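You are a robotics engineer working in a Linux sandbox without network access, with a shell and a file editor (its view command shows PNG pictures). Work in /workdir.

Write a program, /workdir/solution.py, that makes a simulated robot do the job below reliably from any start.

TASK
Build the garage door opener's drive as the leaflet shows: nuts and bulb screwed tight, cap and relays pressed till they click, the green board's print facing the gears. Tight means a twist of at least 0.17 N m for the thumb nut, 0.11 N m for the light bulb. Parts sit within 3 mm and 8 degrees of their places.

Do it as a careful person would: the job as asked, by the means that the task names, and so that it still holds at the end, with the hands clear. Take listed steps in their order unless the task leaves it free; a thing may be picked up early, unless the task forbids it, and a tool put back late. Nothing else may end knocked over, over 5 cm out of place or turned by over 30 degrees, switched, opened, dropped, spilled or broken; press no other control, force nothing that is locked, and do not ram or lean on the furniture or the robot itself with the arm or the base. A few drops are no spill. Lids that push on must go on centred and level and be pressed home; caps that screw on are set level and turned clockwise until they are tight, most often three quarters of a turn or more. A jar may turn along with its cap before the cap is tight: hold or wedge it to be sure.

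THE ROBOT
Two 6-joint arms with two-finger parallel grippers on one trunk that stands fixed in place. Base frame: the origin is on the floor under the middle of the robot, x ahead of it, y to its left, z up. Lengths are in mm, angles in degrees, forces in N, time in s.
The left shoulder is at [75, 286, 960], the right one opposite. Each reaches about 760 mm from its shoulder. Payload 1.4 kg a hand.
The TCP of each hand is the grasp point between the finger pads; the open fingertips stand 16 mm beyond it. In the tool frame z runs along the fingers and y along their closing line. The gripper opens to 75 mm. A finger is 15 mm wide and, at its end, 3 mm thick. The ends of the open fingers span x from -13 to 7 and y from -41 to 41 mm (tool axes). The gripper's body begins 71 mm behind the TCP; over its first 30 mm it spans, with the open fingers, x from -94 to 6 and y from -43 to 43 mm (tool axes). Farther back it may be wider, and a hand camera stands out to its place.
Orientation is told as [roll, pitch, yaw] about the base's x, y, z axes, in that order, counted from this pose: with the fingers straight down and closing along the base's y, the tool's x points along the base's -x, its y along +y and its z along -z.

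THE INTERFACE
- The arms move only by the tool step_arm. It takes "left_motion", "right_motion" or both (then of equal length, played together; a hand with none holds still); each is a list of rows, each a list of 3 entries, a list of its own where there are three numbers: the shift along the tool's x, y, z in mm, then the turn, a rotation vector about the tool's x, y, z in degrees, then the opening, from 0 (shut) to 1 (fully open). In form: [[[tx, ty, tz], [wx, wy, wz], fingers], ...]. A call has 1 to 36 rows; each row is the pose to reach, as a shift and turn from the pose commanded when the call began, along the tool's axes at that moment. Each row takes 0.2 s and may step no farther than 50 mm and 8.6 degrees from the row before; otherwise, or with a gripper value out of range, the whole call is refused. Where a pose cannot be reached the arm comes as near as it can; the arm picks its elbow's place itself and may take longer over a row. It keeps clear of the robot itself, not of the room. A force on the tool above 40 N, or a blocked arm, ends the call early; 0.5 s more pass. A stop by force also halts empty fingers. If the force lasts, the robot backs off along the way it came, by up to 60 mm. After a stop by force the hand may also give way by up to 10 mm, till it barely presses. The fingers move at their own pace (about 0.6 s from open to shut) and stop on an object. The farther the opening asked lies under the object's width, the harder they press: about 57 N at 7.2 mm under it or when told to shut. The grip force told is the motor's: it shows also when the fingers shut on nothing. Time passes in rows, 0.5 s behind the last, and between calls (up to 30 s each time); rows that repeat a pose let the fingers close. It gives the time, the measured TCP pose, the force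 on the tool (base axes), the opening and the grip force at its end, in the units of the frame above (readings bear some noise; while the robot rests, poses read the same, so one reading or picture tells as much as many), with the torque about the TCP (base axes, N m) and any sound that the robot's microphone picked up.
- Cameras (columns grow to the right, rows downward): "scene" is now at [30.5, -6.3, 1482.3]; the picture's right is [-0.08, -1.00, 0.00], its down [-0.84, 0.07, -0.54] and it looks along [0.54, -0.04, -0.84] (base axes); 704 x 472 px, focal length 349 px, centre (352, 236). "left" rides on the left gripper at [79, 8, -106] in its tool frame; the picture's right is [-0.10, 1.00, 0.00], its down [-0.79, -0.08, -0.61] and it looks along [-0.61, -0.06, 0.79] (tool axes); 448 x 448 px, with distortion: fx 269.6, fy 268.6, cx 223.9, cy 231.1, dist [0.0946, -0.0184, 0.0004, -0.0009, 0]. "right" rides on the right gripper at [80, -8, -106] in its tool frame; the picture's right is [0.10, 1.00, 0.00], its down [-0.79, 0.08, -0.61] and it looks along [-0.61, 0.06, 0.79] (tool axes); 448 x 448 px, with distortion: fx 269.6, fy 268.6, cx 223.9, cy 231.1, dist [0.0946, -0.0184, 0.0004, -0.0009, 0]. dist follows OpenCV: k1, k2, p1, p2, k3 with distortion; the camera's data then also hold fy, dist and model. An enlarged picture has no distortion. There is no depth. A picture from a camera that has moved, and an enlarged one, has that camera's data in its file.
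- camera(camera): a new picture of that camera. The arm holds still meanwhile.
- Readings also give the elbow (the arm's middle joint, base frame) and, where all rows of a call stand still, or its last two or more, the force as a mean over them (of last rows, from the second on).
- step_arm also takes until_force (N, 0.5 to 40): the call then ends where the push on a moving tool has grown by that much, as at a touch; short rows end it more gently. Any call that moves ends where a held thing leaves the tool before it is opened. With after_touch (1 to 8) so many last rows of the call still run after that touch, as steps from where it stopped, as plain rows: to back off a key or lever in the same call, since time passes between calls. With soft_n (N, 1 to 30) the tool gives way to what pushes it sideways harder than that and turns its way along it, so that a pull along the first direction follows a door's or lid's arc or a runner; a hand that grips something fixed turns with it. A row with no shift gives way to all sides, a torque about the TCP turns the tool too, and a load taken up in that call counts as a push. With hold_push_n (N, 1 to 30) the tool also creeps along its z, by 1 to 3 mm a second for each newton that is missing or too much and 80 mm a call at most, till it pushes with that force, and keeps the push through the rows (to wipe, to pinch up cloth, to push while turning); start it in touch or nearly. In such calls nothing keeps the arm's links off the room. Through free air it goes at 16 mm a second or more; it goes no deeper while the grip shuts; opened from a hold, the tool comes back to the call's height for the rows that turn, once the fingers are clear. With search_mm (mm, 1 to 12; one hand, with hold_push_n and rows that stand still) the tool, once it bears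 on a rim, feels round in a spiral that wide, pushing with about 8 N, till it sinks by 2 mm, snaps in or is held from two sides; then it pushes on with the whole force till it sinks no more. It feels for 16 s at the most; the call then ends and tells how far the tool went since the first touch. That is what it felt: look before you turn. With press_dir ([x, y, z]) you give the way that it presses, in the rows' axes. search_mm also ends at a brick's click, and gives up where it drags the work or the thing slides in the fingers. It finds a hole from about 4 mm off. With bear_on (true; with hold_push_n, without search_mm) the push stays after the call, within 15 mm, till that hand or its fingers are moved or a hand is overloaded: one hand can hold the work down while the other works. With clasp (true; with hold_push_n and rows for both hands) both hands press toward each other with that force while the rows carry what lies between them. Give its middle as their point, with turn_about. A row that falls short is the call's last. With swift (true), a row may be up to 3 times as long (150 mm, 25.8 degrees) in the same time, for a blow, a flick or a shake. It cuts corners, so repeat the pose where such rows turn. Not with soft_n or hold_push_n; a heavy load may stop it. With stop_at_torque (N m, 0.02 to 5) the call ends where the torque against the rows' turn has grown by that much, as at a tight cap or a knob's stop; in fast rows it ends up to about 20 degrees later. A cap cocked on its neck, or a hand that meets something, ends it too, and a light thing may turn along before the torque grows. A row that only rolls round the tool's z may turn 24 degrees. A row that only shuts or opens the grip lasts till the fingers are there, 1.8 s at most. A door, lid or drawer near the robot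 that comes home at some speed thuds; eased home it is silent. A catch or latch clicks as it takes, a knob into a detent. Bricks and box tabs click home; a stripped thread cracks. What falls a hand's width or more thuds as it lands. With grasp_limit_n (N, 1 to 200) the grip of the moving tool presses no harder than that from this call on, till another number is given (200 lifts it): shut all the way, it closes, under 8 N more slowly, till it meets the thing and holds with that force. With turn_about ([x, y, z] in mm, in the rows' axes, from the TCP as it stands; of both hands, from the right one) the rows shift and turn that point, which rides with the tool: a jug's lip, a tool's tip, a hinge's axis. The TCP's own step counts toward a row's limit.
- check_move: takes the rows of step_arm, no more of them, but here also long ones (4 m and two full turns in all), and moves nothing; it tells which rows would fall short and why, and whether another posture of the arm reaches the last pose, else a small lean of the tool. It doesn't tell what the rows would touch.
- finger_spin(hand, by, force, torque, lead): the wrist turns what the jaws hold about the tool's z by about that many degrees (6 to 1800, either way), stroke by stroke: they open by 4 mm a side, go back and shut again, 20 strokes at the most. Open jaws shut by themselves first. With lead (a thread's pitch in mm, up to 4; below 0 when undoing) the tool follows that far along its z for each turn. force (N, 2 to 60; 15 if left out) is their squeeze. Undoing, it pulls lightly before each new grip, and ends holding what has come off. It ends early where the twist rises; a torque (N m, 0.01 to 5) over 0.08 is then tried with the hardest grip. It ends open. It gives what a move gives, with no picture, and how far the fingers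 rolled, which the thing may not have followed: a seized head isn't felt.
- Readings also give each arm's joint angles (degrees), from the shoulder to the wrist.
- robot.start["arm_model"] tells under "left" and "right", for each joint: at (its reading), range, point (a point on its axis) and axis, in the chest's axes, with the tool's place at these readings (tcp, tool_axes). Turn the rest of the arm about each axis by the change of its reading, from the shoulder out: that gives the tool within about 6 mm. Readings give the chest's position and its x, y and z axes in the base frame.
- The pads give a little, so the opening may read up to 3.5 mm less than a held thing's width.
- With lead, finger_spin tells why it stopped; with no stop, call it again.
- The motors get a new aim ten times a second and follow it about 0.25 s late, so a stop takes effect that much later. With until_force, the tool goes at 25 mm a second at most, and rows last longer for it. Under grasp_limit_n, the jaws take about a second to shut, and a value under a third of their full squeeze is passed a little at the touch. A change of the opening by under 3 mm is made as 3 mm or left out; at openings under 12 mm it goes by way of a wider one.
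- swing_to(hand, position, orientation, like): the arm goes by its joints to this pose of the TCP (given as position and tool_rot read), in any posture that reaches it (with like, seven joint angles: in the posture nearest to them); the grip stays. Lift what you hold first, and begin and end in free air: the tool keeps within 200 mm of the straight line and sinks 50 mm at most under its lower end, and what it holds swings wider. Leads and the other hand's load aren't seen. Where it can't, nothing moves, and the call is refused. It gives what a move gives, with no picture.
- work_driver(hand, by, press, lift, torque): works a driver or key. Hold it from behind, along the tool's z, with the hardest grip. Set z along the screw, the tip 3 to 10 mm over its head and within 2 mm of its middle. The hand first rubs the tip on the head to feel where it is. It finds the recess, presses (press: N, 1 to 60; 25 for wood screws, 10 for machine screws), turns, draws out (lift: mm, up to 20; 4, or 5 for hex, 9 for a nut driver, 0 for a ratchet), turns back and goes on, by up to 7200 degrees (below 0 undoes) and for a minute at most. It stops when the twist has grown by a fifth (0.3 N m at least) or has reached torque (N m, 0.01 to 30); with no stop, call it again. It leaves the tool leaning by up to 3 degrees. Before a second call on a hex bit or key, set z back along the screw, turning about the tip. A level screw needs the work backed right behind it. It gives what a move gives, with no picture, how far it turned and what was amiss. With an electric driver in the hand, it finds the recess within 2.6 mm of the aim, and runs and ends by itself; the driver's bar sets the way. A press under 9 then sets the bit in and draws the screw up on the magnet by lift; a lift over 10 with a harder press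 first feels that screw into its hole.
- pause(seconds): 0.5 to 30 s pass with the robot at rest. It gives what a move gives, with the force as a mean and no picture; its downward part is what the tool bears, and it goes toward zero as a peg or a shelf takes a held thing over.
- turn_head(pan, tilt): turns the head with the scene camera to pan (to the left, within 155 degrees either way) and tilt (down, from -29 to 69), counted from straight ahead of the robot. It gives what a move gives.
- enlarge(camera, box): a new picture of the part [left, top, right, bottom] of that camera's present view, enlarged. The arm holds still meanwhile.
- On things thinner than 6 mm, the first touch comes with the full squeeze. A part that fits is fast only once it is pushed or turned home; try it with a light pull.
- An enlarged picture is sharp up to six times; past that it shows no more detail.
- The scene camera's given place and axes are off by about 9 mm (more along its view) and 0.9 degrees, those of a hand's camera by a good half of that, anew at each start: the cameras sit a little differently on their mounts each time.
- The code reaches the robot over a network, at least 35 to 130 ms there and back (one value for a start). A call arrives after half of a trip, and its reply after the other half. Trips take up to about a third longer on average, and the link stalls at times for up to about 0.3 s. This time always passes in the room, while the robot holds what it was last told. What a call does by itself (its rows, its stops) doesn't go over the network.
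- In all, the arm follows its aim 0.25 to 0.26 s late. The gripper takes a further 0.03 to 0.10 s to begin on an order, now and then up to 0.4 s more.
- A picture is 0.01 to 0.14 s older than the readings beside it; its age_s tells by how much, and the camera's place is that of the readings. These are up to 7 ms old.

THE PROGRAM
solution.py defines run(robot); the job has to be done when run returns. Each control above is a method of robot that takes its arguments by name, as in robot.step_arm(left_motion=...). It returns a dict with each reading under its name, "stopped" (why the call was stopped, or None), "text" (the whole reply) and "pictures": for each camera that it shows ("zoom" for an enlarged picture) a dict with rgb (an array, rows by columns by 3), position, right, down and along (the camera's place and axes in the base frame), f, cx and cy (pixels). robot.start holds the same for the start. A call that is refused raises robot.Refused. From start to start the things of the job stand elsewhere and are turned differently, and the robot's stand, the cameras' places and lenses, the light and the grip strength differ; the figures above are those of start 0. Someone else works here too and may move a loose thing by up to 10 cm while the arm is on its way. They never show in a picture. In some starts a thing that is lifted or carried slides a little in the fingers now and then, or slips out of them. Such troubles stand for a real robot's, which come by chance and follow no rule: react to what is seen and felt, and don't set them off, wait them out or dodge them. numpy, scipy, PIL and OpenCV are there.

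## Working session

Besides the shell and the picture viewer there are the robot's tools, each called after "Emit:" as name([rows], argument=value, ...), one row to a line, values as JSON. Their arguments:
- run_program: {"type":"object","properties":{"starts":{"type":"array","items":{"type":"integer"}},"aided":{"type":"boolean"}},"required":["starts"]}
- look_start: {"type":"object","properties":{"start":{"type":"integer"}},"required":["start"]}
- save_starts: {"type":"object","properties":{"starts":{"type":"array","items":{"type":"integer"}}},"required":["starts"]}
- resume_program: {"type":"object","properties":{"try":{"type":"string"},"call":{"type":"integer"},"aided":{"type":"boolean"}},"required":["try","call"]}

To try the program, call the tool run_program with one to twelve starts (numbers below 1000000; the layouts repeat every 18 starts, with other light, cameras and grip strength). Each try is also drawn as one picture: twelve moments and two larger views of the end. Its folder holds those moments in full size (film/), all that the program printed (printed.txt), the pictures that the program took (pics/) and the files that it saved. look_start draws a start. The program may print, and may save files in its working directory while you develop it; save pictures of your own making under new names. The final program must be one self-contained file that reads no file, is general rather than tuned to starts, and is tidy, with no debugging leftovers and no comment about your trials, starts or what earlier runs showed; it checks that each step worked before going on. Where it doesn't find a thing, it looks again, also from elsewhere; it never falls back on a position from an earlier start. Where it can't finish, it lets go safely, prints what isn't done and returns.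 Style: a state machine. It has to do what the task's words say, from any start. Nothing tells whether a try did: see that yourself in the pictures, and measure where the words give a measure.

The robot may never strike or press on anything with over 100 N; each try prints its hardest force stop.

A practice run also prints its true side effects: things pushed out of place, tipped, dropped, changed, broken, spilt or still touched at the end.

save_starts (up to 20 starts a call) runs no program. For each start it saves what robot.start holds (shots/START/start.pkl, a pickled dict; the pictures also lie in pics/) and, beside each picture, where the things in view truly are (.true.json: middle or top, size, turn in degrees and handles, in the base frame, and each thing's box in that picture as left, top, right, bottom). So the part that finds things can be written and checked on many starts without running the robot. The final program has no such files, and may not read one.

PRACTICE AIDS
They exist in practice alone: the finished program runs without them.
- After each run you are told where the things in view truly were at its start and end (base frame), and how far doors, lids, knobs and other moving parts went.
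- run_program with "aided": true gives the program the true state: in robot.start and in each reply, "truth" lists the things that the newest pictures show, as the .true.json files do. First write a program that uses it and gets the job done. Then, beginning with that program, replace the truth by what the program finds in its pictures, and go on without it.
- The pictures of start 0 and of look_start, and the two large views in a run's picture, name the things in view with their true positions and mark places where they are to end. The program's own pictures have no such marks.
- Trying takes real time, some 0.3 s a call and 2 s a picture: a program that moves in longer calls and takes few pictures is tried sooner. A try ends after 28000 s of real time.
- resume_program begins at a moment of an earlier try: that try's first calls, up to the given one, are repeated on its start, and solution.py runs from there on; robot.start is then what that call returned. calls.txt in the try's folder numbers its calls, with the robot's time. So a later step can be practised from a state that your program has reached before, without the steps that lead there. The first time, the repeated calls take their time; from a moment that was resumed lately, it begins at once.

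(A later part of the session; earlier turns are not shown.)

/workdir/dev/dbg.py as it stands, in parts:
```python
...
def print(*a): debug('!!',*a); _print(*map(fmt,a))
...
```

```bash
cd /workdir; sed -n 1,290p src/j_job.py
```

```text
# ---------------------------------------------------------------------------------------------
# The job, as a state machine
# ---------------------------------------------------------------------------------------------
State = enum.Enum('State', 'SURVEY CALIBRATE NEXT LOCATE STUDY APPROACH GRASP INSPECT HANDOVER SET_DOWN CARRY '
                           'INSERT PRESS RELEASE VERIFY SCREW RECOVER FINISH DONE')
SEEN = 0.42           # the least score of a sighting that is believed


class Job:
    TROUBLES_PER_STEP, HANDOVERS_PER_PICK = 10, 5

    def __init__(self, robot):
        self.world = World(robot)
        self.hands = [Hand(robot, 'left'), Hand(robot, 'right')]
        self.todo = list(STEPS)
        self.step = self.plan = self.hand = self.part = self.pick = None
        self.spin, self.short, self.width, self.conviction = np.eye(4), 0.0, 0.0, 0.0
        self.troubles = self.handovers = self.insertions = 0
        self.fastened = False

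    def run(self, state=State.SURVEY):
        while state is not State.DONE and self.troubles <= self.TROUBLES_PER_STEP + 3:
            try:
                debug_state(self, state)
                state = getattr(self, state.name.lower())()
            except (Trouble, self.world.robot.Refused) as trouble:
                state = self.setback(trouble, State.RECOVER)
        print('not done: ' + ', '.join(step.name for step in self.todo) if self.todo else 'the drive is built')

    def setback(self, trouble, state):
        """Tells of a trouble, and goes on with that state unless there have been too many."""
        print(f'{self.step.name if self.step else "setting up"}: {trouble}')
        self.troubles += 1
        return state if self.step and self.troubles <= self.TROUBLES_PER_STEP else State.FINISH

    @property
    def kind(self):
        return self.step.kind

    def travel(self, hand, T):
        other = self.hands[self.hands[0] is hand]
        hand.follow(route(self.world, hand, T, other))

    def park(self, *hands):
        for hand in hands:
            if norm(hand.tool[:3, 3] - hand.home[:3, 3]) > 30:
                self.travel(hand, hand.home)

    def missing(self):
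        """How many parts of each kind are neither built in nor known to lie somewhere."""
        return collections.Counter(step.kind for step in self.todo) - collections.Counter(t.kind for t in self.world.loose)

    def bearings(self, hand, doubt=4.0):
        if hand.take_bearings(self.world, doubt) is None and hand.take_bearings(self.world, 15.0) is None:
            raise Trouble('the chassis is not to be seen')

    def way_round(self, view, X, before):
        """A sighted pose, turned over if the pictures so far speak for that."""
        kind = self.kind
        agreement = round(kind.face @ X[:3, :3].T @ before[:3, :3] @ kind.face)
        conviction = self.conviction * agreement + kind.telling(view, X)
        self.conviction = min(abs(conviction), 2.0)
        return X @ kind.flip if conviction < 0 else X

    def sight(self, hand, thing, shift=3.0, turn=4.0, rivals=()):
        """Fits a part that is not in the hand, in a new picture."""
        view = hand.look_at(thing.kind, thing.X, 6 + 3 * shift)
        others = self.world.in_the_way(view, thing.middle, thing)
        return view, hand.sight(thing.kind, view, thing.X, others, shift, turn, rivals)

    def view_closely(self, thing, earlier):
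        """Takes the hand that is best placed for it to where it sees a part well."""
        options = [(*viewpoint(self.world, hand, thing, earlier), hand) for hand in self.hands]
        cost, T, hand = min(options, key=lambda option: option[0] + norm(thing.middle - option[2].linkage.base) / 60)
        if cost >= NEVER:
            raise Trouble('no hand gets near the part')
        self.park(self.plan.other(hand))
        hand.set_gap(FULLY_OPEN)
        self.travel(hand, T)
        return hand

    # Getting to know the bench and the hands

    def survey(self):
        world = self.world
        for hand in self.hands:
            hand.swing(hand.home)
        for pan, tilt in World.HEAD_POSES:
            world.turn_head(pan, tilt)
            if world.find_fixtures():
                world.review(afresh=True)
                world.find_parts(self.missing(), world.views, world.look_at)
                return State.CALIBRATE
        raise Trouble('the chassis and its trays are not to be seen')

    def calibrate(self):
        over = self.world.chassis.X[:3, 3] + 190 * EZ
        for hand in self.hands:
            hand.set_gap(FULLY_OPEN)
            bearing, doubt, fingers = heading(over - hand.linkage.base), 20.0, hand.find_fingers()
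            for turn, lean, back in ((0, 20, 130), (35, 25, 90), (-35, 25, 90), (0, 45, 20)):
                self.travel(hand, pose(aim(bearing + turn, lean), over - back * level(bearing + turn / 2)))
                fingers = fingers or hand.find_fingers()
                if fingers and hand.take_bearings(self.world, doubt) is not None:
                    doubt = 8.0
            self.park(hand)
            if not hand.calibration.sightings:
                raise Trouble(f'the {hand.side} camera finds neither its fingers nor the chassis')
        return State.NEXT

    def next(self):
        if not self.todo:
            return State.FINISH
        self.step, self.troubles, self.fastened = self.todo[0], 0, False
        self.plan = Plan(self.world, self.hands, self.step)
        return State.LOCATE

    # Finding and taking a part

    def locate(self):
        world = self.world
        self.park(*self.hands)
        world.review(afresh=not self.missing())
        world.follow_chassis()
        world.find_parts(self.missing(), world.views, world.look_at)
        if not any(thing.kind is self.kind for thing in world.loose):
            world.loose.clear()
            world.find_parts(collections.Counter([self.kind]), world.views, world.look_at)
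            world.find_parts(self.missing(), world.views, world.look_at)
        parts = [thing for thing in world.loose if thing.kind is self.kind]
        if not parts:
            raise Trouble('the part is not to be seen')
        self.part = min(parts, key=lambda thing: (not self.near_seat(thing.X, 15), self.plan.pick(thing, self.hands).cost)
                        ) if len(parts) > 1 else parts[0]
        return State.STUDY

    def rivals(self):
        """The other poses in which the part might lie."""
        kind, middle = self.kind, self.part.middle
        return [([kind.at(R, middle) for R in kind.rests], 0.7, 0.02), ([kind.at(R, middle) for R in kind.leans], 8, -0.04)]

    def adopt(self, hand, seen):
        """Takes a hand's sighting as the part's pose, and sets the hand right by where the part must rest."""
        kind, world, before = self.kind, self.world, hand.tool
        middle = apply(seen, kind.middle)
        if world.chassis.distance(middle[None] * (1, 1, 0) + world.table * EZ, 1)[0] < 0.5:
            hand.take_bearings(world, 8.0)
            self.part.X = hand.tool @ inv(before) @ seen
            return
        for point, eye in ((self.part.middle, world.camera.T[:3, 3]), (middle, middle + 500 * EZ)):
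            expected = apply(world.rested(kind, kind.at(seen[:3, :3], point), eye), kind.middle)
            if norm(expected - middle) < 8:
                hand.calibration.learn(hand.q, shifted(before, expected - middle), recentred(spread(1.5, 2), before[:3, 3] - middle))
                break
        self.part.X = hand.tool @ inv(before) @ seen

    def study(self):
        part, kind, views, self.conviction = self.part, self.kind, [], 0.0
        while len(views) < 3:
            hand = self.view_closely(part, views)
            view, match = self.sight(hand, part, 6, 6, self.rivals())
            views.append(view)
            if match.score > SEEN:
                self.adopt(hand, max(kind.ways(self.way_round(view, match.X, part.X)), key=lambda way: way[2, 2]))
                if self.conviction > 0.6 or len(views) == 3:
                    self.hand = hand
                    return State.VERIFY if self.near_seat(part.X, 4) else State.APPROACH
            elif len(views) > 1:
                break
        self.world.mistakes.append((kind, part.middle))
        self.world.loose.remove(part)
        raise Trouble('the part is not where it seemed to be')

    def approach(self):
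        part = self.part
        self.pick = self.plan.pick(part, self.hands)
        if self.pick.cost >= NEVER:
            raise Trouble('no hand can take the part')
        hand = self.hand = self.pick.hand
        self.park(self.plan.other(hand))
        hand.set_gap(max(self.pick.gap, 55))
        self.travel(hand, shifted(part.X @ self.pick.G, HOVER * EZ))
        match = self.sight(hand, part, 5, 4)[1]
        if match.score < SEEN:
            raise Trouble('the part is no longer where it was')
        self.adopt(hand, match.X)
        again = self.plan.pick(part, [hand], near=hand.tool)
        self.pick = again if again.cost < NEVER else self.pick
        debug('pick', hand.side, self.pick.cost, 'lean', self.plan.grips.lean[self.pick.family], 'width', self.pick.width, self.pick.gap,
              'seat', self.plan.seating[hand][self.pick.family], 'tilt', angle(part.X[:3, 2], EZ), part.middle)
        if norm(difference(part.X @ self.pick.G, hand.tool)[3:]) > 15:
            self.travel(hand, shifted(part.X @ self.pick.G, HOVER * EZ))
        hand.retreat = shifted(part.X @ self.pick.G, HOVER * EZ)
        hand.set_gap(self.pick.gap if self.pick.gap > 40 else 40)
        hand.glide(shifted(part.X @ self.pick.G, 32 * EZ))
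        match = self.sight(hand, part)[1]
        if match.score < SEEN:
            raise Trouble('the part is no longer where it was')
        part.X = match.X
        return State.GRASP

    def close_on(self, hand, X, G, width):
        """Shuts the fingers on a part, and checks by their gap that they have it."""
        hand.follow(hand.line(X @ G), 10, within=2.5)
        hand.settle(X @ G, 1.3)
        debug('reached', apply(inv(X @ G), hand.tool[:3, 3]))
        hand.grip(self.kind.squeeze)
        debug('closed', hand.gap, width, apply(inv(X @ G), hand.tool[:3, 3]))
        if not -7 < hand.gap - width < 3 or hand.gap < 0.3:
            raise Trouble('the fingers did not close on the part')
        hand.held, self.width = Thing(self.kind.shape, inv(hand.tool) @ X, self.kind), hand.gap + 1
        hand.held.X[1, 3] = inv(G)[1, 3]

    def grasp(self):
        hand = self.hand
        self.plan.count_try(hand, self.pick.family)
        hand.set_gap(self.pick.gap)
        self.close_on(hand, self.part.X, self.pick.G, self.pick.width)
        self.world.loose.remove(self.part)
        self.handovers = self.insertions = 0
        hand.back_off()
        return State.INSPECT

    def has_part(self, hand):
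        return hand.held is not None and hand.gap > max(0.3, self.width - 9)

    def check_hold(self, hand, thorough=False):
        """Looks how the part sits in the fingers; tells by how far its ends have moved in them."""
        if not self.has_part(hand):
            raise Trouble('the part has left the fingers')
        kind, X = self.kind, hand.tool @ hand.held.X
        point, axis = apply(hand.tool, GRIP_POINT), hand.tool[:3, 1]
        view = hand.look_at(kind, X, 14)
        swung = [([turned(X, axis * a, point)], 3, -0.01) for a in (-8, -4, 4, 8)]
        match = hand.sight(kind, view, X, [], 2.5, 3, swung if thorough else ())
        if match.score < 0.5:
            swung = [([turned(X, axis * a, point) for a in range(-60, 61, 10)], 8, -0.04)]
            match = max(match, hand.sight(kind, view, X, [], 6, 6, swung), key=lambda m: m.evidence)
        if match.score < SEEN - 0.05:
            raise Trouble('the part is not to be seen in the fingers')
        seen = self.way_round(view, match.X, X)
        hand.held.X = inv(hand.tool) @ seen
        ends = [0 * EZ, kind.height * EZ] if kind.round else kind.skin
        return norm(apply(seen, ends) - apply(X, ends)).max()

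    def inspect(self):
        hand = self.hand
        self.check_hold(hand, thorough=True)
        ways = self.kind.ways(hand.held.X)
        costs, shorts = seating(self.world, hand, self.step, self.kind.spins @ inv(ways)[:, None], self.width)
        way, spin = best = np.unravel_index(np.argmin(costs), costs.shape)
        debug('seat cost', costs[best], shorts[best], 'held', hand.held.X[:3, 3], hand.held.X[:3, 2])
        if costs[best] >= NEVER:
            return State.HANDOVER if self.handovers < self.HANDOVERS_PER_PICK else State.SET_DOWN
        hand.held.X, self.spin, self.short = ways[way], self.kind.spins[spin], shorts[best]
        return State.CARRY if self.insertions < 3 else State.SET_DOWN

    def handover(self):
        giver, taker = self.hand, self.plan.other(self.hand)
        self.handovers += 1
        handover = self.plan.handover(giver, inv(giver.held.X), self.width)
        if handover.cost >= NEVER:
            return State.SET_DOWN
        self.park(taker)
        self.plan.count_try(taker, handover.family)
        self.travel(giver, handover.giving)
        if self.check_hold(giver) > 4:
            return State.INSPECT
        X = giver.tool @ giver.held.X
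        taker.set_gap(max(handover.width + 14, 55))
        self.travel(taker, X @ handover.G @ pose(at=-HOVER * EZ))
        taker.retreat = taker.tool
        for back, shift in ((HOVER, 6.0), (28, 3.0)):
            if back < HOVER:
                taker.set_gap(max(handover.width + 14, 40))
                taker.glide(X @ handover.G @ pose(at=-back * EZ))
            fingers = [(finger_solids(giver.gap), X @ inv(giver.held.X))]
            match = taker.sight(self.kind, taker.look_at(self.kind, X, 6 + 3 * shift), X, fingers, shift, 1.5)
            if match.score < SEEN - 0.05:
                raise Trouble('the other hand does not see the part')
            X = match.X
        taker.set_gap(max(handover.width + 9, 16))
        self.close_on(taker, X, handover.G, handover.width)
        self.plan.count_try(taker, handover.family, -1)
        giver.held, giver.retreat, taker.retreat, self.hand = None, giver.tool @ pose(at=-50 * EZ), None, taker
        giver.set_gap(max(giver.gap + 10, 16))
        giver.back_off()
        self.park(giver)
        return State.INSPECT
```

```bash
cd /workdir; sed -n 290,550p src/j_job.py; cat dev/dbg.py dev/prog.py dev/load.py dev/ld.py dev/sub.py dev/lc.sh
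```

```text
    def put_down(self, hand):
        T = resting_place(self.world, hand)
        self.travel(hand, shifted(T, HOVER * EZ))
        hand.retreat = hand.tool
        hand.follow(hand.line(shifted(T, -3 * EZ)), 8, within=4)
        self.world.loose.append(Thing(self.kind.shape, T @ hand.held.X, self.kind))
        self.let_go(hand)

    def set_down(self):
        self.put_down(self.hand)
        raise Trouble('the part has been put down to be taken anew')

    def let_go(self, hand):
        """Takes off any push, opens the fingers and lifts them clear."""
        hand.relax()
        hand.set_gap(max(self.width + 7, 15))
        hand.held = None
        hand.back_off()

    # Seating it

    def over_seat(self, height, aside=(0, 0, 0), twist=0.0):
        """The tool's pose that has the held part so high over its seat."""
        X = self.world.seat(self.step) @ self.spin @ self.kind.spin(twist)
        return shifted(X, height * EZ + aside) @ inv(self.hand.held.X)

    def off_seat(self):
        """Where the held part's foot is, counted from its seat."""
        return (self.hand.tool @ self.hand.held.X)[:3, 3] - self.world.seat(self.step)[:3, 3]

    def misplaced(self, X):
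        """How far the part at X is from its seat sideways and upward, and by what angle it is turned from it."""
        kind, seat = self.kind, self.world.seat(self.step)
        off = apply(X, kind.middle) - apply(seat, kind.middle)
        ways = kind.ways(X)
        if kind.round:
            return norm(off[:2]), off[2], angle(ways[:, :3, 2], EZ).min()
        return norm(off[:2]), off[2], norm(difference(ways[:, None] @ kind.spins, seat)[..., 3:]).min()

    def near_seat(self, X, within):
        aside, up, turn = self.misplaced(X)
        return aside < within and -within < up < within + self.step.rest * bool(self.step.thread) and turn < 2.4 * within

    def carry(self):
        self.travel(self.hand, self.over_seat(self.step.clear + ABOVE_ENTRY))
        self.bearings(self.hand, 6.0)
        return State.INSPECT if self.check_hold(self.hand) > 4 else State.INSERT

    def bear_down(self, force, twists=(0, 0, 0, 0), aside=(0, 0, 0)):
        """Pushes the held part down, twisting it to and fro."""
        hand, height = self.hand, self.off_seat()[2]
        path = hand.joints(np.array([self.over_seat(height, aside, twist) for twist in twists]))
        if not np.isfinite(path).all():
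            path = np.tile(hand.q, (len(twists), 1))
        push = hand.pushing(hand.q, self.world.seat(self.step)[:3, 3] + height * EZ, -force * EZ)
        aims = path + hand.sag + push + np.clip(4 * np.diff(np.r_[path[:1], path], axis=0), -FRICTION, FRICTION)
        hand.play([(hand.aim + aims[0]) / 2, *aims])

    def lower(self, aside):
        """Lowers the held part toward its seat, working it past what it catches on. Tells if it has arrived."""
        hand, step = self.hand, self.step
        goal, stalls, drift = self.short + step.rest, 0, np.zeros(3)
        twists = (6 if self.kind.round else 2) * np.array([0, 1, 0, -1, 0, 1, 0, -1, 0])
        while stalls < 4:
            before = self.off_seat()
            if stalls:
                self.bear_down(2 + stalls, twists, aside + drift)
                drift -= 0.8 * (self.off_seat() - aside) * (1, 1, 0)
            else:
                stage = 11 if before[2] > step.entry - 5 else 25
                hand.follow(hand.line(self.over_seat(max(before[2] - stage, self.short - 2), aside)), stage / 2.2, within=5)
            off = self.off_seat()
            debug('lowered', stalls, off, 'entry', step.entry)
            if norm(off[:2]) > 4.5 + off[2] / 30:
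                return False
            if off[2] < min(goal + 2, step.entry - 3):
                return True
            stalls = 0 if before[2] - off[2] > (2.5 if stalls else 7.5) else stalls + 1
        return off[2] < min(goal + 4, step.entry - 4)

    def insert(self):
        hand, step = self.hand, self.step
        self.insertions += 1
        hand.retreat = self.over_seat(step.clear + ABOVE_ENTRY)
        for attempt in range(7):
            aside = (1.2 + 0.25 * attempt) * level(137 * attempt + 60 * self.insertions) * (attempt > 0)
            hand.glide(self.over_seat(step.entry + 5, aside), 10)
            self.bearings(hand)
            if attempt and self.check_hold(hand) > 4:
                hand.back_off()
                return State.INSPECT
            for _ in range(3):
                if norm((self.off_seat() - aside)[:2]) < 0.8:
                    break
                hand.settle(self.over_seat(step.entry + 5, aside), 0)
            debug('aligned', attempt, self.off_seat(), aside)
            if self.lower(aside):
                return State.PRESS if step.click else State.RELEASE
            hand.relax()
            hand.follow(hand.line(shifted(hand.tool, (step.entry + 5 - self.off_seat()[2]) * EZ)), 8, within=3)
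        raise Trouble('the part does not go in')

    def press(self):
        hand = self.hand
        hand.sounds = ''
        for force in (7, 12, 17, 22, 27, 32):
            self.bear_down(force)
            debug('press', force, self.off_seat(), hand.sounds, hand.reply[hand.side + '_contact_force'])
            if 'snap' in hand.sounds or 'click' in hand.sounds:
                self.fastened = True
                return State.RELEASE
            if norm(self.off_seat()[:2]) > 5:
                break
        return State.RELEASE

    def release(self):
        hand, world = self.hand, self.world
        self.part = Thing(self.kind.shape, world.seat(self.step) @ self.spin, self.kind)
        if self.step.thread:
            self.part.X[2, 3] += min(self.off_seat()[2], self.step.rest)
        world.loose.append(self.part)
        hand.retreat = shifted(hand.tool, min(40, hand.retreat[2, 3] - hand.tool[2, 3]) * EZ)
        self.let_go(hand)
        return State.VERIFY

    def on_axis(self, view, X):
        """A sighted pose, slid along the line of sight toward the seat's axis by what the distance is in doubt."""
        middle = apply(X, self.kind.middle)
        ray, aside = unit(middle - view.T[:3, 3]), (middle - self.world.seat(self.step)[:3, 3])[:2]
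        return shifted(X, ray * np.clip(-aside @ ray[:2] / (ray[:2] @ ray[:2] + 0.04), -4, 4))

    def verify(self):
        """Looks whether the part sits where it should, from other sides too if the first view leaves doubt."""
        hand, part, views, misplaced = self.hand, self.part, [], None
        hand.set_gap(max(hand.gap, 55))
        while len(views) < 3:
            hand = self.view_closely(part, views) if views else hand
            oriented = hand.take_bearings(self.world, 6.0 if views else 4.0) is not None
            view, match = self.sight(hand, part, 4, 3)
            views.append(view)
            if not oriented or match.score < SEEN:
                continue
            X = self.way_round(view, self.on_axis(view, match.X), part.X)
            debug('verify', match.score, apply(inv(self.world.chassis.X), X[:3, 3]) - self.step.seat[:3, 3], np.array(self.misplaced(X)))
            if self.near_seat(X, 2.6):
                part.X, self.hand = X, hand
                return State.SCREW if self.step.thread and not self.fastened else self.built_in()
            if match.score > SEEN + 0.15:
                misplaced = X
        if misplaced is None:
            self.world.loose.remove(part)
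            raise Trouble('the part is not to be seen in its place')
        part.X = misplaced
        return self.setback('the part does not sit in its place', State.APPROACH)

    def built_in(self):
        self.world.loose.remove(self.part)
        self.part.X = self.world.seat(self.step) @ self.spin
        self.world.placed[self.step] = self.part
        self.todo.remove(self.step)
        return State.NEXT

    def stroke(self, hand, poses, squeeze, push, pieces):
        """Grips the part, turns it through these poses and comes back open. Tells the greatest twist that it felt."""
        path, twists = hand.joints(poses), []
        if not np.isfinite(path).all():
            raise Trouble(f'the {hand.side} arm cannot reach that far')
        hand.grip(squeeze)
        if not -7 < hand.gap - self.width < 3:
            raise Trouble('the fingers did not close on the part')
        aims = hand.trail(hand.paced(path, 42))
        for batch in np.array_split(aims + [hand.pushing(q, self.part.middle, -push * EZ) for q in aims], pieces):
            hand.play(batch)
            twists.append(hand.twist)
        hand.relax()
        hand.set_gap(self.width + 10)
        hand.follow(path[::-1], 44)
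        debug('stroke', squeeze, np.array(twists), hand.q - path[0])
        return max(twists)

    def screw(self):
        """Turns the part on, stroke by stroke. The squeeze lets the fingers slip well before the thread is harmed."""
        world, part, thread = self.world, self.part, self.step.thread
        stroke = plan_stroke(world, self.hands, self.step)
        hand, self.width, height = stroke.hand, stroke.width, self.misplaced(part.X)[1]
        advance, squeeze, push = thread.lead * np.ptp(stroke.angles) / 360, thread.squeeze, 2.0
        debug('screwing', hand.side, stroke.angles[[0, -1]], angle(stroke.G[:3, 2], -EZ))

        def grips(lift=0.0):
            return shifted(world.seat(self.step), (max(height, 0) + lift) * EZ) @ self.kind.spin(stroke.angles) @ stroke.G

        self.hand = hand
        self.park(self.plan.other(hand))
        hand.set_gap(max(self.width + 14, 55))
        self.travel(hand, grips(35)[0])
        hand.retreat = hand.tool
        self.bearings(hand, 6.0)
        hand.set_gap(self.width + 10)
        idle, twist, stalls, expected = [0.08], 0.0, 0, np.inf
        while stalls < 7:
            hand.follow(hand.line(grips()[0]), 10)
            hand.take_bearings(world)
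            view, match = self.sight(hand, part, 2.5, 2)
            if match.score < SEEN - 0.05:
                raise Trouble('the part is not to be seen on its thread')
            part.X = self.on_axis(view, match.X)
            before, height = height, self.misplaced(part.X)[1]
            debug('height', height, twist, np.median(idle))
            if height < 1.2 and twist - np.median(idle) > 1.45 * thread.tight:
                self.fastened = True
                hand.back_off()
                return State.VERIFY
            if height > (before + expected) / 2 - 0.1:
                stalls += 1
                squeeze, push = squeeze * (1.15 if height < 1.2 else 1), min(push + 1.5, 7)
            hand.settle(grips()[0])
            count = int(np.clip(height / advance, 1, 5))
            twists = [self.stroke(hand, grips(-k * advance), squeeze, push, 4 if height < advance else 1) for k in range(count)]
            idle += twists * bool(height > (count + 1) * advance)
            twist, expected = max(twists), max(height - count * advance, 0)
        raise Trouble('the part does not screw home')

    # Trouble and the end

    def free_hands(self):
        for hand in self.hands:
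            if not self.has_part(hand):
                hand.held = None
                if hand.retreat is not None and hand.opening == 0:
                    hand.relax()
                    hand.set_gap(max(hand.gap + 9, 16))
        for hand in sorted(self.hands, key=lambda hand: hand.held is not None):
            hand.back_off()
        return next((hand for hand in self.hands if hand.held), None)

    def recover(self):
        holder = self.free_hands()
        if holder is None:
            return State.LOCATE
        self.hand = holder
        self.park(self.plan.other(holder))
        return State.INSPECT if self.troubles % 3 else State.SET_DOWN

    def finish(self):
        holder = self.free_hands()
        if holder:
            self.put_down(holder)
        if self.world.chassis:
            self.park(*self.hands)
        return State.DONE


def run(robot):
    Job(robot).run()
# debugging hooks (development only)
_log=open('log.txt','a',buffering=1); _n=[0]; _print=print; _job=[None]
def fmt(x):
    if isinstance(x,np.ndarray): return '['+' '.join(f'{a:.1f}' if abs(x).max()>1.001 else f'{a:.2f}' for a in x.ravel())+']'
    return f'{x:.2f}' if isinstance(x,(float,np.floating)) else str(x)
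def debug(*a): _log.write('   '+' '.join(map(fmt,a))+'\n')
def print(*a): debug('!!',*a); _print(*map(fmt,a))
T0=time.time(); LIMIT=[1800]
class Late(Exception): pass
def debug_state(job,state):
    if time.time()-T0>LIMIT[0]: raise Late()
    _job[0]=job; _log.write(f"{state.name} {job.step.name if job.step else ''} t={max(h.reply['clock'] for h in job.hands):.0f} call={getattr(job.world.robot,'n',0)} cpu={time.process_time():.0f}\n")
    if state.name in('NEXT','INSPECT','CARRY','SCREW'): save_state(job,state)
def overlay(view,shape,X,others=()):
    im=view.rgb.copy(); _,uv,n,w=seen_edges(shape,X,view,others,most=3000)
    for u in uv: cv2.circle(im,tuple(np.rint(u*8).astype(int)),5,(255,0,255),-1,cv2.LINE_AA,3)
    return im
def snap(tag,view,im,data):
    _n[0]+=1; os.makedirs('dbg',exist_ok=True); cv2.putText(im,f'{_n[0]} {tag}',(3,14),0,.5,(0,255,255),1,cv2.LINE_AA)
    cv2.imwrite(f'dbg/{_n[0]:03d}.jpg',im[...,::-1]); pickle.dump(dict(tag=tag,pic=getattr(_job[0].world.robot,'npic',0),T=view.T,**data),open(f'dbg/{_n[0]:03d}.pkl','wb')); return _n[0]
def debug_sight(hand,kind,view,match,X):
    n=snap(f'{kind.name} {match.score:.2f}',view,overlay(view,kind.shape,match.X,hand.in_the_way()),dict(kind=kind.name,X=match.X,X0=X,tool=hand.tool,gap=hand.gap,score=match.score,held=hand.held is not None))
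    debug(f'#{n} sight',hand.side[0],match.score,int(match.count),apply(match.X,kind.middle)-apply(X,kind.middle),'turn',round(float(angle(match.X[:3,2],X[:3,2])),1))
def debug_bearings(hand,view,match,d):
    n=snap(f'chassis {match.score:.2f}',view,overlay(view,CHASSIS,match.X,hand.in_the_way()),dict(X=match.X,q=hand.q,tool=hand.tool,gap=hand.gap))
    debug(f'#{n} bearings',hand.side[0],match.score,int(match.count),d)
class Counted:
    def __init__(s,robot,n=0): s.r=robot; s.n=n; s.npic=0; s.start=robot.start; s.Refused=robot.Refused
    def __getattr__(s,k):
        f=getattr(s.r,k)
        def g(**a):
            s.n+=1; r=f(**a)
            if k in('enlarge','camera'): s.npic=s.n
            extra=[l for l in r['text'].splitlines() if not l.startswith(('clock','left','right','chest','head pan'))] if k in('step_arm','swing_to','finger_spin') else []
            if extra: debug('TEXT',' / '.join(extra)[:300])
            return r
        return g
class _P(pickle.Pickler):
    def persistent_id(s,o):
        if isinstance(o,Counted): return 'robot'
        if isinstance(o,Kind): return ('k',KINDS.index(o))
        if isinstance(o,Step): return ('s',STEPS.index(o))
        if isinstance(o,Plan): return 'plan'
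        if isinstance(o,Shape):
            for i,k in enumerate(KINDS):
                if k.shape is o: return ('h',i)
            if o is CHASSIS: return 'chassis'
def save_state(job,state):
    os.makedirs('st',exist_ok=True)
    cam=job.world.camera; cam.fields={}; cam.soft=None
    with open(f'st/{job.world.robot.n}.pkl','wb') as f: _P(f).dump(({k:v for k,v in job.__dict__.items() if not callable(v)},state.name))
def load_state(robot,path):
    class U(pickle.Unpickler):
        def persistent_load(s,p):
            if p=='robot': return robot
            if p=='plan': return None
            if p=='chassis': return CHASSIS
            return {'k':lambda i:KINDS[i],'s':lambda i:STEPS[i],'h':lambda i:KINDS[i].shape}[p[0]](p[1])
    d,state=U(open(path,'rb')).load(); job=Job.__new__(Job); job.__dict__.update(d); robot.n=int(os.path.basename(path)[:-4])
    if job.step: job.plan=Plan(job.world,job.hands,job.step)
    return job,State[state]
def debug_found(kind,found):
    m=max([f[0] for f in found],default=0)
    if m<.85 or getattr(_job[0],'step',None): debug('found',kind.name,np.array([f[0] for f in found]+[0]),*([max(found,key=lambda f:f[0])[1][:3,3]] if found else []))
def debug_follow(hand,q):
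    if abs(hand.q-q).max()>1: debug('lag',hand.side[0],hand.q-q)
def dev_run(robot,only=None,resume=None,skip=True,limit=1800,troubles=2):
    "runs the job; a failed step is skipped so that later ones get tried"
    global print
    LIMIT[0]=limit; Job.TROUBLES_PER_STEP=troubles; R=Counted(robot); out=[]; print=lambda *a:(debug('!!',*a),out.append(' '.join(map(fmt,a))))
    if resume: job,state=load_state(R,resume)
    else: job,state=Job(R),State.SURVEY
    _job[0]=job; nxt=job.next; failed=[]
    def next_():
        while only and job.todo and not only(job.todo[0]):
            st=job.todo.pop(0); job.skipped=getattr(job,'skipped',[])+[st]
        return nxt()
    job.next=next_; job.missing=lambda:collections.Counter(s.kind for s in job.todo+getattr(job,'skipped',[]))-collections.Counter(t.kind for t in job.world.loose)
    try:
        while True:
            job.run(state)
            if not(skip and job.todo and job.step): break
            failed.append(job.todo.pop(0).name); state=State.NEXT
            if STEPS.index(job.step)<8: job.todo=[s for s in job.todo if STEPS.index(s)>11]
    except Late: debug('LATE'); _print('late at',job.step.name)
    except Exception:
        import traceback; debug(traceback.format_exc()); _print(traceback.format_exc()[-500:])
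    _print('failed:',failed,'troubles:',len([o for o in out if ': ' in o and 'not done' not in o]))
import collections,scipy.spatial.distance,itertools,enum,functools,numpy as np,cv2,glob,pickle,time,os
np.set_printoptions(precision=2,suppress=True,linewidth=200)
for _f in sorted(glob.glob('/workdir/src/[a-y]_*.py')): exec(compile(open(_f).read(),_f,'exec'))
exec(compile(open('/workdir/dev/dbg.py').read(),'/workdir/dev/dbg.py','exec'))
import collections,scipy.spatial.distance,itertools,enum,functools,numpy as np,cv2,json,glob,pickle,sys,os,time
from PIL import Image,ImageDraw
sys.path.insert(0,'/workdir/dev')
from mont import mont
np.set_printoptions(precision=2,suppress=True,linewidth=200)
for _f in sorted(glob.glob('/workdir/src/[a-y]_*.py')): exec(compile(open(_f).read(),_f,'exec'))
def loadpic(f):
    d=json.load(open(f[:-4]+'.json')); d['rgb']=np.array(Image.open(f).convert('RGB')); return d
def draw(view,items,scale=2,text='',im=None):
    im=cv2.resize(view.rgb,None,fx=scale,fy=scale,interpolation=cv2.INTER_CUBIC)
    for k,(sh,X) in enumerate(items):
        _,uv,n,w=seen_edges(sh,X,view,[it for j,it in enumerate(items) if j!=k],most=5000)
        for u in uv: cv2.circle(im,tuple(np.rint(((u+.5)*scale-.5)*8).astype(int)),5,[(255,0,255),(0,255,0),(0,200,255)][min(k,1) if k<2 else 1+k%2],-1,cv2.LINE_AA,3)
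    cv2.putText(im,text,(3,14),0,.5,(255,255,0),1,cv2.LINE_AA)
    return im
def debug(*a): pass
debug_found=debug_follow=debug_sight=debug_bearings=debug_state=debug
import os,sys
os.makedirs('/tmp/w',exist_ok=True); sys.path.insert(0,'/workdir/dev'); os.chdir('/tmp/w')
from prog import *
from mont import mont
class _R:
    start=None; Refused=RuntimeError
def state(run,call):
    job,st=load_state(Counted(_R()),f'/workdir/runs/{run}/st/{call}.pkl'); return job
def dbgp(run,n): return pickle.load(open(f'/workdir/runs/{run}/dbg/{n:03d}.pkl','rb'))
def sub(f,a,b):
    f='/workdir/src/'+f; s=open(f).read(); assert s.count(a)==1,(f,s.count(a),a); open(f,'w').write(s.replace(a,b))
def between(f,a,b,new):
    f='/workdir/src/'+f; s=open(f).read(); assert s.count(a)==1,(f,s.count(a),a); i=s.index(a); j=s.index(b,i) if b else len(s); open(f,'w').write(s[:i]+new+s[j:])
#!/bin/bash
# lc.sh run fromcall tocall : compact log excerpt by call number
grep -vE 'TEXT stops so far: [0-9]*(, the hardest at [0-9]+ N)?$' /workdir/runs/$1/log.txt | awk -v a=$2 -v b=$3 '/^[A-Z_]+ .*call=/{split($(NF-1),x,"=");c=x[2]+0} c>=a&&c<=b' | sed -E 's/ cpu=.*//; s/^([A-Z_]+) .* t=[0-9]+ call=/\1@/; s/ entry [0-9.]+//; s/(bearings . [0-9.]+ [0-9]+) \[([^ ]+ [^ ]+ [^ ]+).*/\1 [\2]/; s/ \[0.00 0.00 0.00\]//; s/^ +//; s/^(stroke [0-9.]+ \[[^]]*\]).*/\1/; s/TEXT stops so far[^\/]*\/ //; s/; the commanded pose.*//' | cut -c1-130 | awk '/^[A-Z_]+@/{printf "\n%s ",$0;next}{printf "| %s ",$0}'; echo
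```

```bash
cd /workdir; ls /tmp/W_* 2>/dev/null | wc -l; ls runs | tail -12; cat dev/plans.py; for s in 18 19 20 24 27 28 30 33; do echo "== $s"; awk '/^[A-Z_]+ /{b=($2=="board")} b&&/pick|seat cost|^HANDOVER|^SET_DOWN|!!|^RELEASE|verify/' runs/014_start$s/log.txt | cut -c1-120 | head -14; done
```

```text
18
013_start116
013_start13
013_start3
013_start4
014_start18
014_start19
014_start20
014_start24
014_start27
014_start28
014_start30
014_start33
from fake import *
class R: pass
def hands(s):
    r=R(); r.start=pickle.load(open(f'/workdir/shots/{s}/start.pkl','rb')); return [Hand(r,'left'),Hand(r,'right')]
def world(run):
    f=f'/tmp/W_{run}.pkl'; W=World(Fake(run)); W.turn_head(0,57); W.find_fixtures()
    if os.path.exists(f): W.loose=[Thing(KINDS[k].shape,X,KINDS[k]) for k,X in pickle.load(open(f,'rb'))]
    else: W.review(True); W.find_parts({k:k.count for k in KINDS},W.views,W.look_at); pickle.dump([(KINDS.index(t.kind),t.X) for t in W.loose],open(f,'wb')); report(W,int(run.split('start')[1]))
    return W
if __name__=='__main__':
  for run in sys.argv[1:]:
    W=world(run); H=hands(int(run.split('start')[1])%18); out=[]; t=time.process_time()
    for st in STEPS:
        P=Plan(W,H,st); c=[(P.pick(t,H),t) for t in W.loose if t.kind is st.kind]
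        if c:
            p,th=min(c,key=lambda a:a[0].cost); W.loose.remove(th)
            if p.cost<9: pass
            elif p.cost<NEVER: out.append(f"{st.name[-7:]}:{p.hand.side[0]}{P.grips.lean[p.family]}{'' if P.seating[p.hand][p.family]<p.cost else 'H'}={p.cost:.0f}")
            else: out.append(f"{st.name}:NEVER(seat {P.seating[H[0]].min():.0f},{P.seating[H[1]].min():.0f} pick {[len(P.picks(h,th,None)) for h in H]})")
        if c and min(viewpoint(W,h,th,[])[0] for h in H)>8: out.append('view%.0f'%min(viewpoint(W,h,th,[])[0] for h in H))
        if st.thread:
            try: k=plan_stroke(W,H,st); out.append(f'<{k.hand.side[0]}{np.ptp(k.angles):.0f}@{angle(-k.G[:3,2],EZ):.0f}>')
            except Trouble: out.append('<NOSTROKE>')
        W.placed[st]=Thing(st.kind.shape,W.seat(st),st.kind)
    print(run,round(time.process_time()-t),' '.join(out))
def upto(run,name):
    W=world(run); H=hands(int(run.split('start')[1])%18)
    for st in STEPS:
        th=[t for t in W.loose if t.kind is st.kind][0]
        if st.name==name: return W,H,st,th
        W.loose.remove(th); W.placed[st]=Thing(st.kind.shape,W.seat(st),st.kind)
def culprit(W,T,sp,skip=None):
    p=apply(T,sp[:,:3]); best=((p[:,2]-W.table-sp[:,3]).min(),'table',sp[np.argmin(p[:,2]-sp[:,3]),:3])
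    for t in W.things(skip):
        d=t.distance(p,99)-sp[:,3]; nm=t.kind.name if t.kind else 'chassis' if t is W.chassis else 'leaflet' if t is W.leaflet else 'tray' if t in W.trays.values() else 'holder' if t in W.holders.values() else 'clutter'
        if d.min()<best[0]: best=(d.min(),nm,sp[np.argmin(d),:3])
    return f'{best[0]:.0f}{best[1][:5]}@{best[2][0]:.0f},{best[2][2]:.0f}'
== 18
   pick right 22.20 lean 50 width 60.00 74.00 seat 20.91 tilt 0.60 [555.7 -316.7 768.4]
   seat cost 31.59 12.00 held [34.9 0.1 39.7] [-0.77 -0.01 -0.64]
   seat cost 1003.06 0.00 held [39.5 0.6 32.9] [-0.88 -0.01 -0.48]
HANDOVER board t=1343 call=836 cpu=120
   seat cost 46.78 12.00 held [35.1 0.1 39.3] [-0.78 -0.00 -0.63]
   seat cost 1002.34 0.00 held [37.0 0.4 37.1] [-0.80 -0.01 -0.59]
HANDOVER board t=1355 call=843 cpu=122
   seat cost 1002.26 0.00 held [35.2 0.3 39.2] [-0.79 -0.00 -0.61]
HANDOVER board t=1361 call=846 cpu=122
   seat cost 1006.64 0.00 held [14.7 0.1 9.4] [-1.00 -0.01 0.00]
HANDOVER board t=1387 call=861 cpu=122
   seat cost 68.64 12.00 held [35.7 -0.2 38.5] [-0.79 0.01 -0.62]
RELEASE board t=1430 call=887 cpu=123
   verify 0.66 [-0.2 4.1 -2.0] [4.1 -2.0 7.9]
== 19
   pick right 33.03 lean -40 width 1.60 16 seat 1014.11 tilt 0.50 [567.1 -157.9 781.3]
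   seat cost 1010.21 0.00 held [-16.7 -0.1 58.2] [0.62 0.00 -0.78]
HANDOVER board t=1313 call=738 cpu=143
   seat cost 10.13 0.00 held [25.2 0.2 51.8] [-0.78 -0.00 -0.63]
   !! board: the part does not go in
   seat cost 9.99 0.00 held [24.9 0.2 52.0] [-0.76 -0.00 -0.65]
RELEASE board t=1492 call=864 cpu=147
   verify 0.80 [0.21 -0.78 0.53] [0.82 0.52 0.45]
== 20
   pick right 2.44 lean 40 width 60.00 74.00 seat 1.56 tilt 0.89 [597.2 -349.5 786.0]
   seat cost 1.79 0.00 held [27.7 -0.2 44.4] [-0.63 0.00 -0.77]
RELEASE board t=1546 call=886 cpu=165
   verify 0.54 [-1.6 0.3 -2.1] [0.4 -2.2 4.6]
== 24
   pick right 2.58 lean 40 width 60.00 74.00 seat 1.56 tilt 1.81 [626.2 -286.6 779.4]
   seat cost 3.07 0.00 held [27.5 -0.1 46.5] [-0.65 0.01 -0.76]
   seat cost 1002.40 0.00 held [36.5 0.3 36.9] [-0.81 -0.00 -0.58]
HANDOVER board t=1115 call=720 cpu=142
   seat cost 4.04 0.00 held [27.6 -0.1 46.3] [-0.65 0.01 -0.76]
   seat cost 12.66 4.00 held [27.2 0.9 47.7] [-0.70 0.00 -0.72]
RELEASE board t=1139 call=737 cpu=148
   !! board: the part is not to be seen in its place
   !! board: the part is not to be seen
   !! board: the part is not to be seen
   !! not done: board, capacitor, first relay, second relay, bulb
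== 27
   pick right 40.99 lean 60 width 5.60 19.60 seat 1024.74 tilt 1.12 [570.7 -160.2 783.2]
   !! board: the right arm was stopped: stopped in row 6 (right hand): the held thing left the tool; the commanded pose 
   pick right 33.82 lean -50 width 1.60 16 seat 1014.84 tilt 0.99 [573.0 -154.0 773.2]
   seat cost 1012.12 0.00 held [-32.3 -0.3 54.8] [0.88 0.01 -0.47]
HANDOVER board t=1240 call=708 cpu=137
   seat cost 8.84 0.00 held [24.7 0.0 55.5] [-0.53 0.00 -0.85]
RELEASE board t=1277 call=732 cpu=138
   verify 0.79 [-1.3 -0.3 0.6] [1.0 0.5 3.0]
== 28
   pick right 22.32 lean 50 width 60.00 74.00 seat 20.91 tilt 0.76 [616.6 -274.5 786.0]
   seat cost 66.23 12.00 held [36.2 -0.2 38.3] [-0.78 0.00 -0.62]
   seat cost 14.97 8.00 held [33.5 0.4 41.3] [-0.72 0.00 -0.69]
   seat cost 48.85 12.00 held [36.3 0.1 38.3] [-0.78 0.00 -0.63]
   seat cost 1003.12 0.00 held [41.0 0.3 31.1] [-0.88 -0.00 -0.47]
HANDOVER board t=1367 call=852 cpu=153
   seat cost 1006.18 0.00 held [-14.5 0.1 10.8] [0.98 0.01 -0.18]
HANDOVER board t=1395 call=868 cpu=154
   seat cost 13.61 0.00 held [29.0 -0.0 51.5] [-0.78 -0.00 -0.63]
RELEASE board t=1435 call=892 cpu=155
   verify 0.91 [-1.6 -0.5 -0.3] [1.2 -0.3 1.2]
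== 30
   pick right 1.35 lean 30 width 60.00 74.00 seat 0.73 tilt 1.12 [624.9 -357.7 754.0]
   seat cost 0.74 0.00 held [20.6 -0.0 48.0] [-0.50 0.00 -0.86]
   !! board: the part does not go in
   seat cost 0.74 0.00 held [20.5 0.0 48.3] [-0.50 0.00 -0.87]
RELEASE board t=1412 call=880 cpu=129
   verify 0.63 [-0.0 0.5 -3.0] [0.0 -3.0 1.2]
   verify 0.66 [0.04 0.52 -0.40] [0.4 -0.4 1.7]
== 33
   pick right 25.10 lean 50 width 60.00 74.00 seat 23.78 tilt 0.64 [622.6 -314.0 765.0]
   seat cost 29.16 12.00 held [35.9 -0.0 39.9] [-0.76 -0.00 -0.65]
RELEASE board t=1508 call=893 cpu=183
   verify 0.57 [-5.8 -5.1 -2.2] [4.2 -2.6 10.4]
   verify 0.60 [0.44 -0.33 0.29] [1.2 0.3 1.4]
```

```bash
cd /workdir; grep -n "PRESS second relay" -B12 -A22 runs/014_start20/log.txt | grep -v "TEXT stops so far: [0-9]*$" | cut -c1-170; grep -h "^   press" runs/014_start*/log.txt | grep -c snap
```

```text
857-   #215 bearings r 0.67 434 [0.03 0.08 0.59 -0.31 -0.01 0.09]
861-   aligned 0 [0.4 1.0 11.8] [-0.00 0.00 0.00]
863-   lowered 0 [0.3 -0.7 5.3] entry 6.20
865-   lowered 1 [-1.1 -0.3 3.6] entry 6.20
867-   lowered 2 [-1.3 -0.3 2.8] entry 6.20
868:PRESS second relay t=1719 call=1012 cpu=178
870-   press 7 [-0.9 -0.9 2.0]  [-1.5, 1.2, 6.7]
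872-   press 12 [-1.2 -1.8 -0.6]  [-1.5, 0.8, 12.8]
874-   press 17 [-1.5 -2.1 -2.6]  [-1.4, 2.0, 17.5]
876-   press 22 [-1.8 -2.3 -4.3]  [-0.1, 0.5, 22.9]
878-   press 27 [-3.3 -2.2 -6.6]  [-3.4, 0.8, 28.8]
880-   press 32 [-6.6 -3.0 -12.3]  [-0.9, 1.0, 32.4]
881-RELEASE second relay t=1729 call=1018 cpu=178
886-VERIFY second relay t=1734 call=1022 cpu=178
888-   #216 bearings r 0.66 537 [0.09 0.02 -0.96 0.12 -0.15 -0.04]
889-   #217 sight r 0.72 179 [-0.4 -0.5 3.3] turn 0.40
890-   label [8.3 11.0 13.5 14.1] [0.53 0.84]
23
```

```bash
cd /workdir; python - <<'E'
import re,glob
for f in sorted(glob.glob('runs/01[234]_start*/log.txt')):
    cur=None;low=[]
    for l in open(f):
        if l.startswith('INSERT'): low=[]
        if l.startswith('   aligned'): low=[]
        m=re.match(r'   lowered (\d) \[(\S+) (\S+) (\S+)\]',l)
        if m: s=int(m[1]); low.append(f"{float(m[4])+0.4*(2+s)*(s>0):.1f}"+('*' if s else ''))
        if l.startswith('PRESS'): cur=[f.split('/')[1][-7:],l.split(' t=')[0][6:],' '.join(low[-4:]),'|']
        m=re.match(r'   press (\d+) \[(\S+) (\S+) (\S+)\] (.*)\[',l)
        if m and cur: cur.append(f"{m[1]}:{float(m[4])+0.4*int(m[1]):.1f}"+('S' if 'snap' in m[5] else ''))
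        if cur and re.match('RELEASE|RECOVER',l): print(*cur); cur=None
E
```

```text
tart109 first relay 3.3 | 7:5.4 12:6.5 17:6.9S 22:8.3S 27:8.9S 32:9.0S
tart109 second relay 4.5 1.8 | 7:3.5 12:4.5 17:5.0S 22:6.6S 27:7.4S 32:6.6S
tart116 first relay 3.3 | 7:4.5 12:4.6 17:4.6S 22:4.0S
tart116 first relay 5.3 1.8 | 7:2.5 12:3.0 17:3.6 22:3.6
tart116 first relay 5.1 5.4* 5.9* 5.8* | 7:6.6 12:7.1
tart116 first relay 4.1 5.5* 5.6* 5.8* | 7:6.7 12:7.9 17:8.9 22:10.0 27:10.0
tart116 first relay 8.1 9.3* 9.5* 5.3* | 7:5.3 12:6.4 17:6.9S 22:7.9S 27:8.8S 32:9.1S
tart116 second relay 8.6 8.0* 8.1* 5.6* | 7:5.6 12:6.2 17:7.1 22:7.6 27:8.0 32:7.7
tart116 second relay 5.7 4.9* | 7:5.1 12:6.2 17:7.4 22:8.7 27:8.7
tart109 first relay 3.1 4.7* 0.8* | 7:0.5 12:1.5 17:2.1S
tart109 second relay 2.2 | 7:1.1 12:2.3 17:3.5 22:4.4 27:2.8
tart116 first relay 1.4 | 7:3.0 12:3.2 17:3.0S
tart116 second relay 1.3 | 7:2.5 12:2.8 17:3.5 22:4.4 27:3.7S
start18 cap 6.4 | 7:2.3S
start18 first relay 1.9 | 7:4.0 12:5.0 17:6.1 22:6.6S
start18 second relay 3.4 1.4 | 7:3.6 12:4.7 17:4.7S
start19 cap 7.9 7.7 9.2* 8.6* | 7:8.8 12:8.9
start19 cap 6.7 | 7:7.3 12:6.7S
start19 first relay 1.5 | 7:3.9 12:5.0 17:6.3 22:6.7S
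start19 second relay 0.8 | 7:3.1 12:4.2 17:5.3 22:5.9S
start20 cap 7.7 9.0* 8.7* 8.9* | 7:8.3 12:8.2 17:7.1
start20 cap 8.1 2.6* | 7:2.9 12:2.0S
start20 first relay 5.8 2.8* | 7:2.6 12:2.9 17:2.7S
start20 second relay 5.3 4.8* 4.4* | 7:4.8 12:4.2 17:4.2 22:4.5 27:4.2 32:0.5
start24 cap 9.9 4.5* | 7:3.1 12:2.0S
start24 first relay 2.0 | 7:2.7 12:2.0 17:1.2S
start24 second relay 5.7 1.4* | 7:1.5 12:0.7 17:-0.1 22:-1.5S
start27 cap 9.2 3.2* | 7:2.6S
start27 first relay 5.6 7.5* 3.3* | 7:3.2 12:3.6 17:3.5S
start27 second relay 2.1 | 7:3.2 12:3.7 17:3.3S
start28 cap 9.5 9.6 4.7* | 7:4.4 12:4.4S
start28 first relay 4.5 -0.1 | 7:1.3 12:1.2 17:0.7S
start28 second relay 1.9 | 7:3.3 12:3.7 17:3.3S
start30 cap 4.9 | 7:3.7 12:3.4S
start30 first relay 7.1 3.7* | 7:3.8 12:4.5 17:5.1 22:5.1S
start30 second relay 3.3 4.3* | 7:4.9 12:5.4 17:6.3 22:6.4S
start33 cap 8.6 2.8* | 7:2.7 12:2.2S
start33 first relay 1.9 | 7:3.0 12:3.2 17:2.6S
start33 second relay 0.8 | 7:2.8 12:3.6 17:3.4S
```

```bash
cd /workdir; for s in 18 19 20 27 28 30 33; do echo "== $s"; awk '/^SCREW/{printf "\n%s: ",$2} /^   screwing/{printf "(%s %s %s %s) ",$2,$3,$4,$5} /^   height/{printf "h%.1f ",$2} /^   stroke/{s=$0; sub(/^ +stroke [0-9.]+ /,"",s); sub(/\].*/,"]",s); gsub(/0\./,".",s); printf "%s",s} /!!/{if(sc)printf "!! "} /^[A-Z]/{sc=($1=="SCREW")}' runs/014_start$s/log.txt; echo; done | cut -c1-520
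```

```text
== 18

first: (left [135.0 45.0] 30.00) h7.6 [.04][.04][.06][.02][.06]h6.1 [.04][.05][.05][.08][.06]h4.5 [.07][.02][-.01][.07][.05]h2.9 [.03][.07][.04][.03][.04]h0.5 [.04]h1.1 [.07][.04][.10]h2.1 [.10][.30][.33][.31][.34]h0.0 
second: (right [210.0 90.0] 30.00) h7.6 [.11][.05][.03][-.01][.06]h5.6 [.01][.08][.04][.07][.06]h3.5 [.05][.01][.04][.04][-.03]h1.4 [.03][.09][.04]h0.1 [.22 .21 .37 .29]h0.1 
bulb: (left [120.0 60.0] 40.00) !! 
bulb: (left [120.0 60.0] 40.00) h8.8 [.03][.08][.04][.03][.08]h4.9 [.05][.06][.06][.04][.00]h0.5 [.08 .08 .07 .04]h0.3 [.07 .02 .05 .02]h-0.4 [.08 .07 .05 .01]h-0.8 [.09 .07 .09 .04]h-1.9 [.11 .21 .32 .47]h-2.1 
== 19

first: (left [465.0 330.0] 0.00) h7.4 [.03][.10][.06][.09][.10]h4.6 [.02][.05][.02][.07][.03]h2.7 [.05][.01][.02][.05][.04]h0.4 [.05 .06 .07 .07]h-0.2 [.46 .32 .16 .28]h-0.3 
second: (left [450.0 315.0] 0.00) h7.5 [.08][.01][.07][.07][.06]h5.1 [.01][.03][.07][.04][.01]h2.7 [.02][.04][-.01][.04][.05]h0.3 [.03 .06 .08 .04]h-0.1 [.41 .32 .19 .30]h-0.1 
bulb: (left [465.0 330.0] 10.00) h8.8 [.03][.08][.02][.07][-.02]h0.8 [.06 .06 .07 .04]h-1.2 [.05 .13 .36 .40]h-2.2 
== 20

first: (left [120.0 0.0] 30.00) h7.6 [.06][.06][.07][.03][.08]h5.5 [.03][.07][.02][.08][.04]h3.4 [.06][.11][.05][.03][.00]h1.4 [.08][.04][.06]h0.1 [.21 .21 .31 .24]h-0.0 
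second: (right [180.0 45.0] 20.00) h7.6 [.08][.08][.05][.05][.06]h5.2 [.10][.03][.07][.06][.05]h2.9 [.02][.05][.03][.04][.07]h0.6 [.06]h0.2 [.46 .33 .20 .28]h0.0 
== 27

first: (left [360.0 225.0] 0.00) h7.4 [.01][.08][.03][.05][.04]h5.1 [.01][.09][.04][.06][.07]h2.8 [.04][.04][.07][.05][.04]h0.4 [.07 .06 .05 .10]h-0.1 [.29 .33 .50 .23]h-0.1 
second: (left [375.0 240.0] 0.00) h7.6 [.01][.01][.05][.09][.07]h5.2 [.06][.07][.06][.04][.01]h2.9 [.01][.05][.08][.04][.03]h0.4 [.08 .01 .06 .05]h-0.1 [.48 .36 .23 .35]h-0.1 
bulb: (left [375.0 240.0] 0.00) h8.9 [.06][.04][.07][.06][.00]h-0.5 [.06 .05 .06 .05]h-2.1 [.06 .15 .39 .33]h-2.4 
== 28

first: (left [465.0 330.0] 10.00) h7.6 [.06][.06]!! 
second: (left [135.0 0.0] 20.00) h6.8 [.07][.03][.08][.02][.01]h4.6 [.02][.06][.05][.04][.06]h2.2 [.07][.07][.09][.11]h0.5 [.02]h0.1 [.07 .09 .09 .08]h-0.7 [.15 .19 .17 .23]h-1.1 [.46 .33 .13 .29]h-0.6 
bulb: (left [135.0 30.0] 30.00) h9.4 [.06][.08][.06][.03][.06]h3.9 [.06][.08][.07]!! 
bulb: (left [135.0 30.0] 30.00) h1.6 [.34]!! 
bulb: (left [135.0 30.0] 30.00) h0.2 [.41 .42 .25 .38]!! 
== 30

first: (left [480.0 345.0] 40.00) h7.7 [.07][.01][.03][.02][.07]h5.2 [.05][.02][.07][.07][.08]h2.9 [.05][.04][.05][.09][.02]h0.6 [.04]h0.2 [.29 .45 .32 .24]h-0.4 
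second: (right [150.0 15.0] 10.00) h6.1 [.04][.04][.04][.04][.04]h4.7 [.05][.04][.10][.02][.03]h2.5 [.03][.07][.01][.05][.12]h0.1 [.03 .05 .01 .06]h-0.9 [.33 .37 .41 .27]h-0.4 
bulb: (left [90.0 30.0] 30.00) h9.2 [.05][.08][.07][.08][.08]h6.0 [.09][.06][.09][.04][.07]h3.1 [.08][.05][.09][.05][.26]h0.1 
== 33

first: (left [150.0 15.0] 30.00) h7.5 [.05][.06][.07][.02][.03]h5.1 [.03][.05][.01][.12][.03]h2.8 [.06][.08][.01][.05][.03]h0.4 [.04 .05 .08 .10]h0.0 !! 
second: (left [120.0 15.0] 30.00) h7.8 [.04][.11][.09][.03][.09]h5.9 [.09][.05][.04][.06][-.03]h4.1 [.03][.03][.07][.01][.04]h2.3 [.06][.08][.03][.03][.08]h0.4 [.15]h0.2 [.20 .21 .33 .19]h0.1 
bulb: (left [120.0 90.0] 40.00) h8.6 [.06][.09][.07][.10][.06]h8.8 [.09][.06][.07][.08][.07]h6.2 [.07][.08][.09][.04][.07]h6.0 [.06][.08][.05][.04][.08]h4.1 [.05][.08][.09][.04][.11]h2.9 [.06][.03][.06][.07][.25]h1.2 [.26][.19][.21][.19]h6.8 [.20][.26][.22][.28][.22]h4.2 [.20][.21][.23][.23][.24]h5.0 [.43][.90][.20][.64][.13]h4.3 [.24][.93][.22][.21][.27]h4.3 [.11][.25][.24][.10][.21]h5.9 [.22][.11][.11][.19][.14]!! 
```

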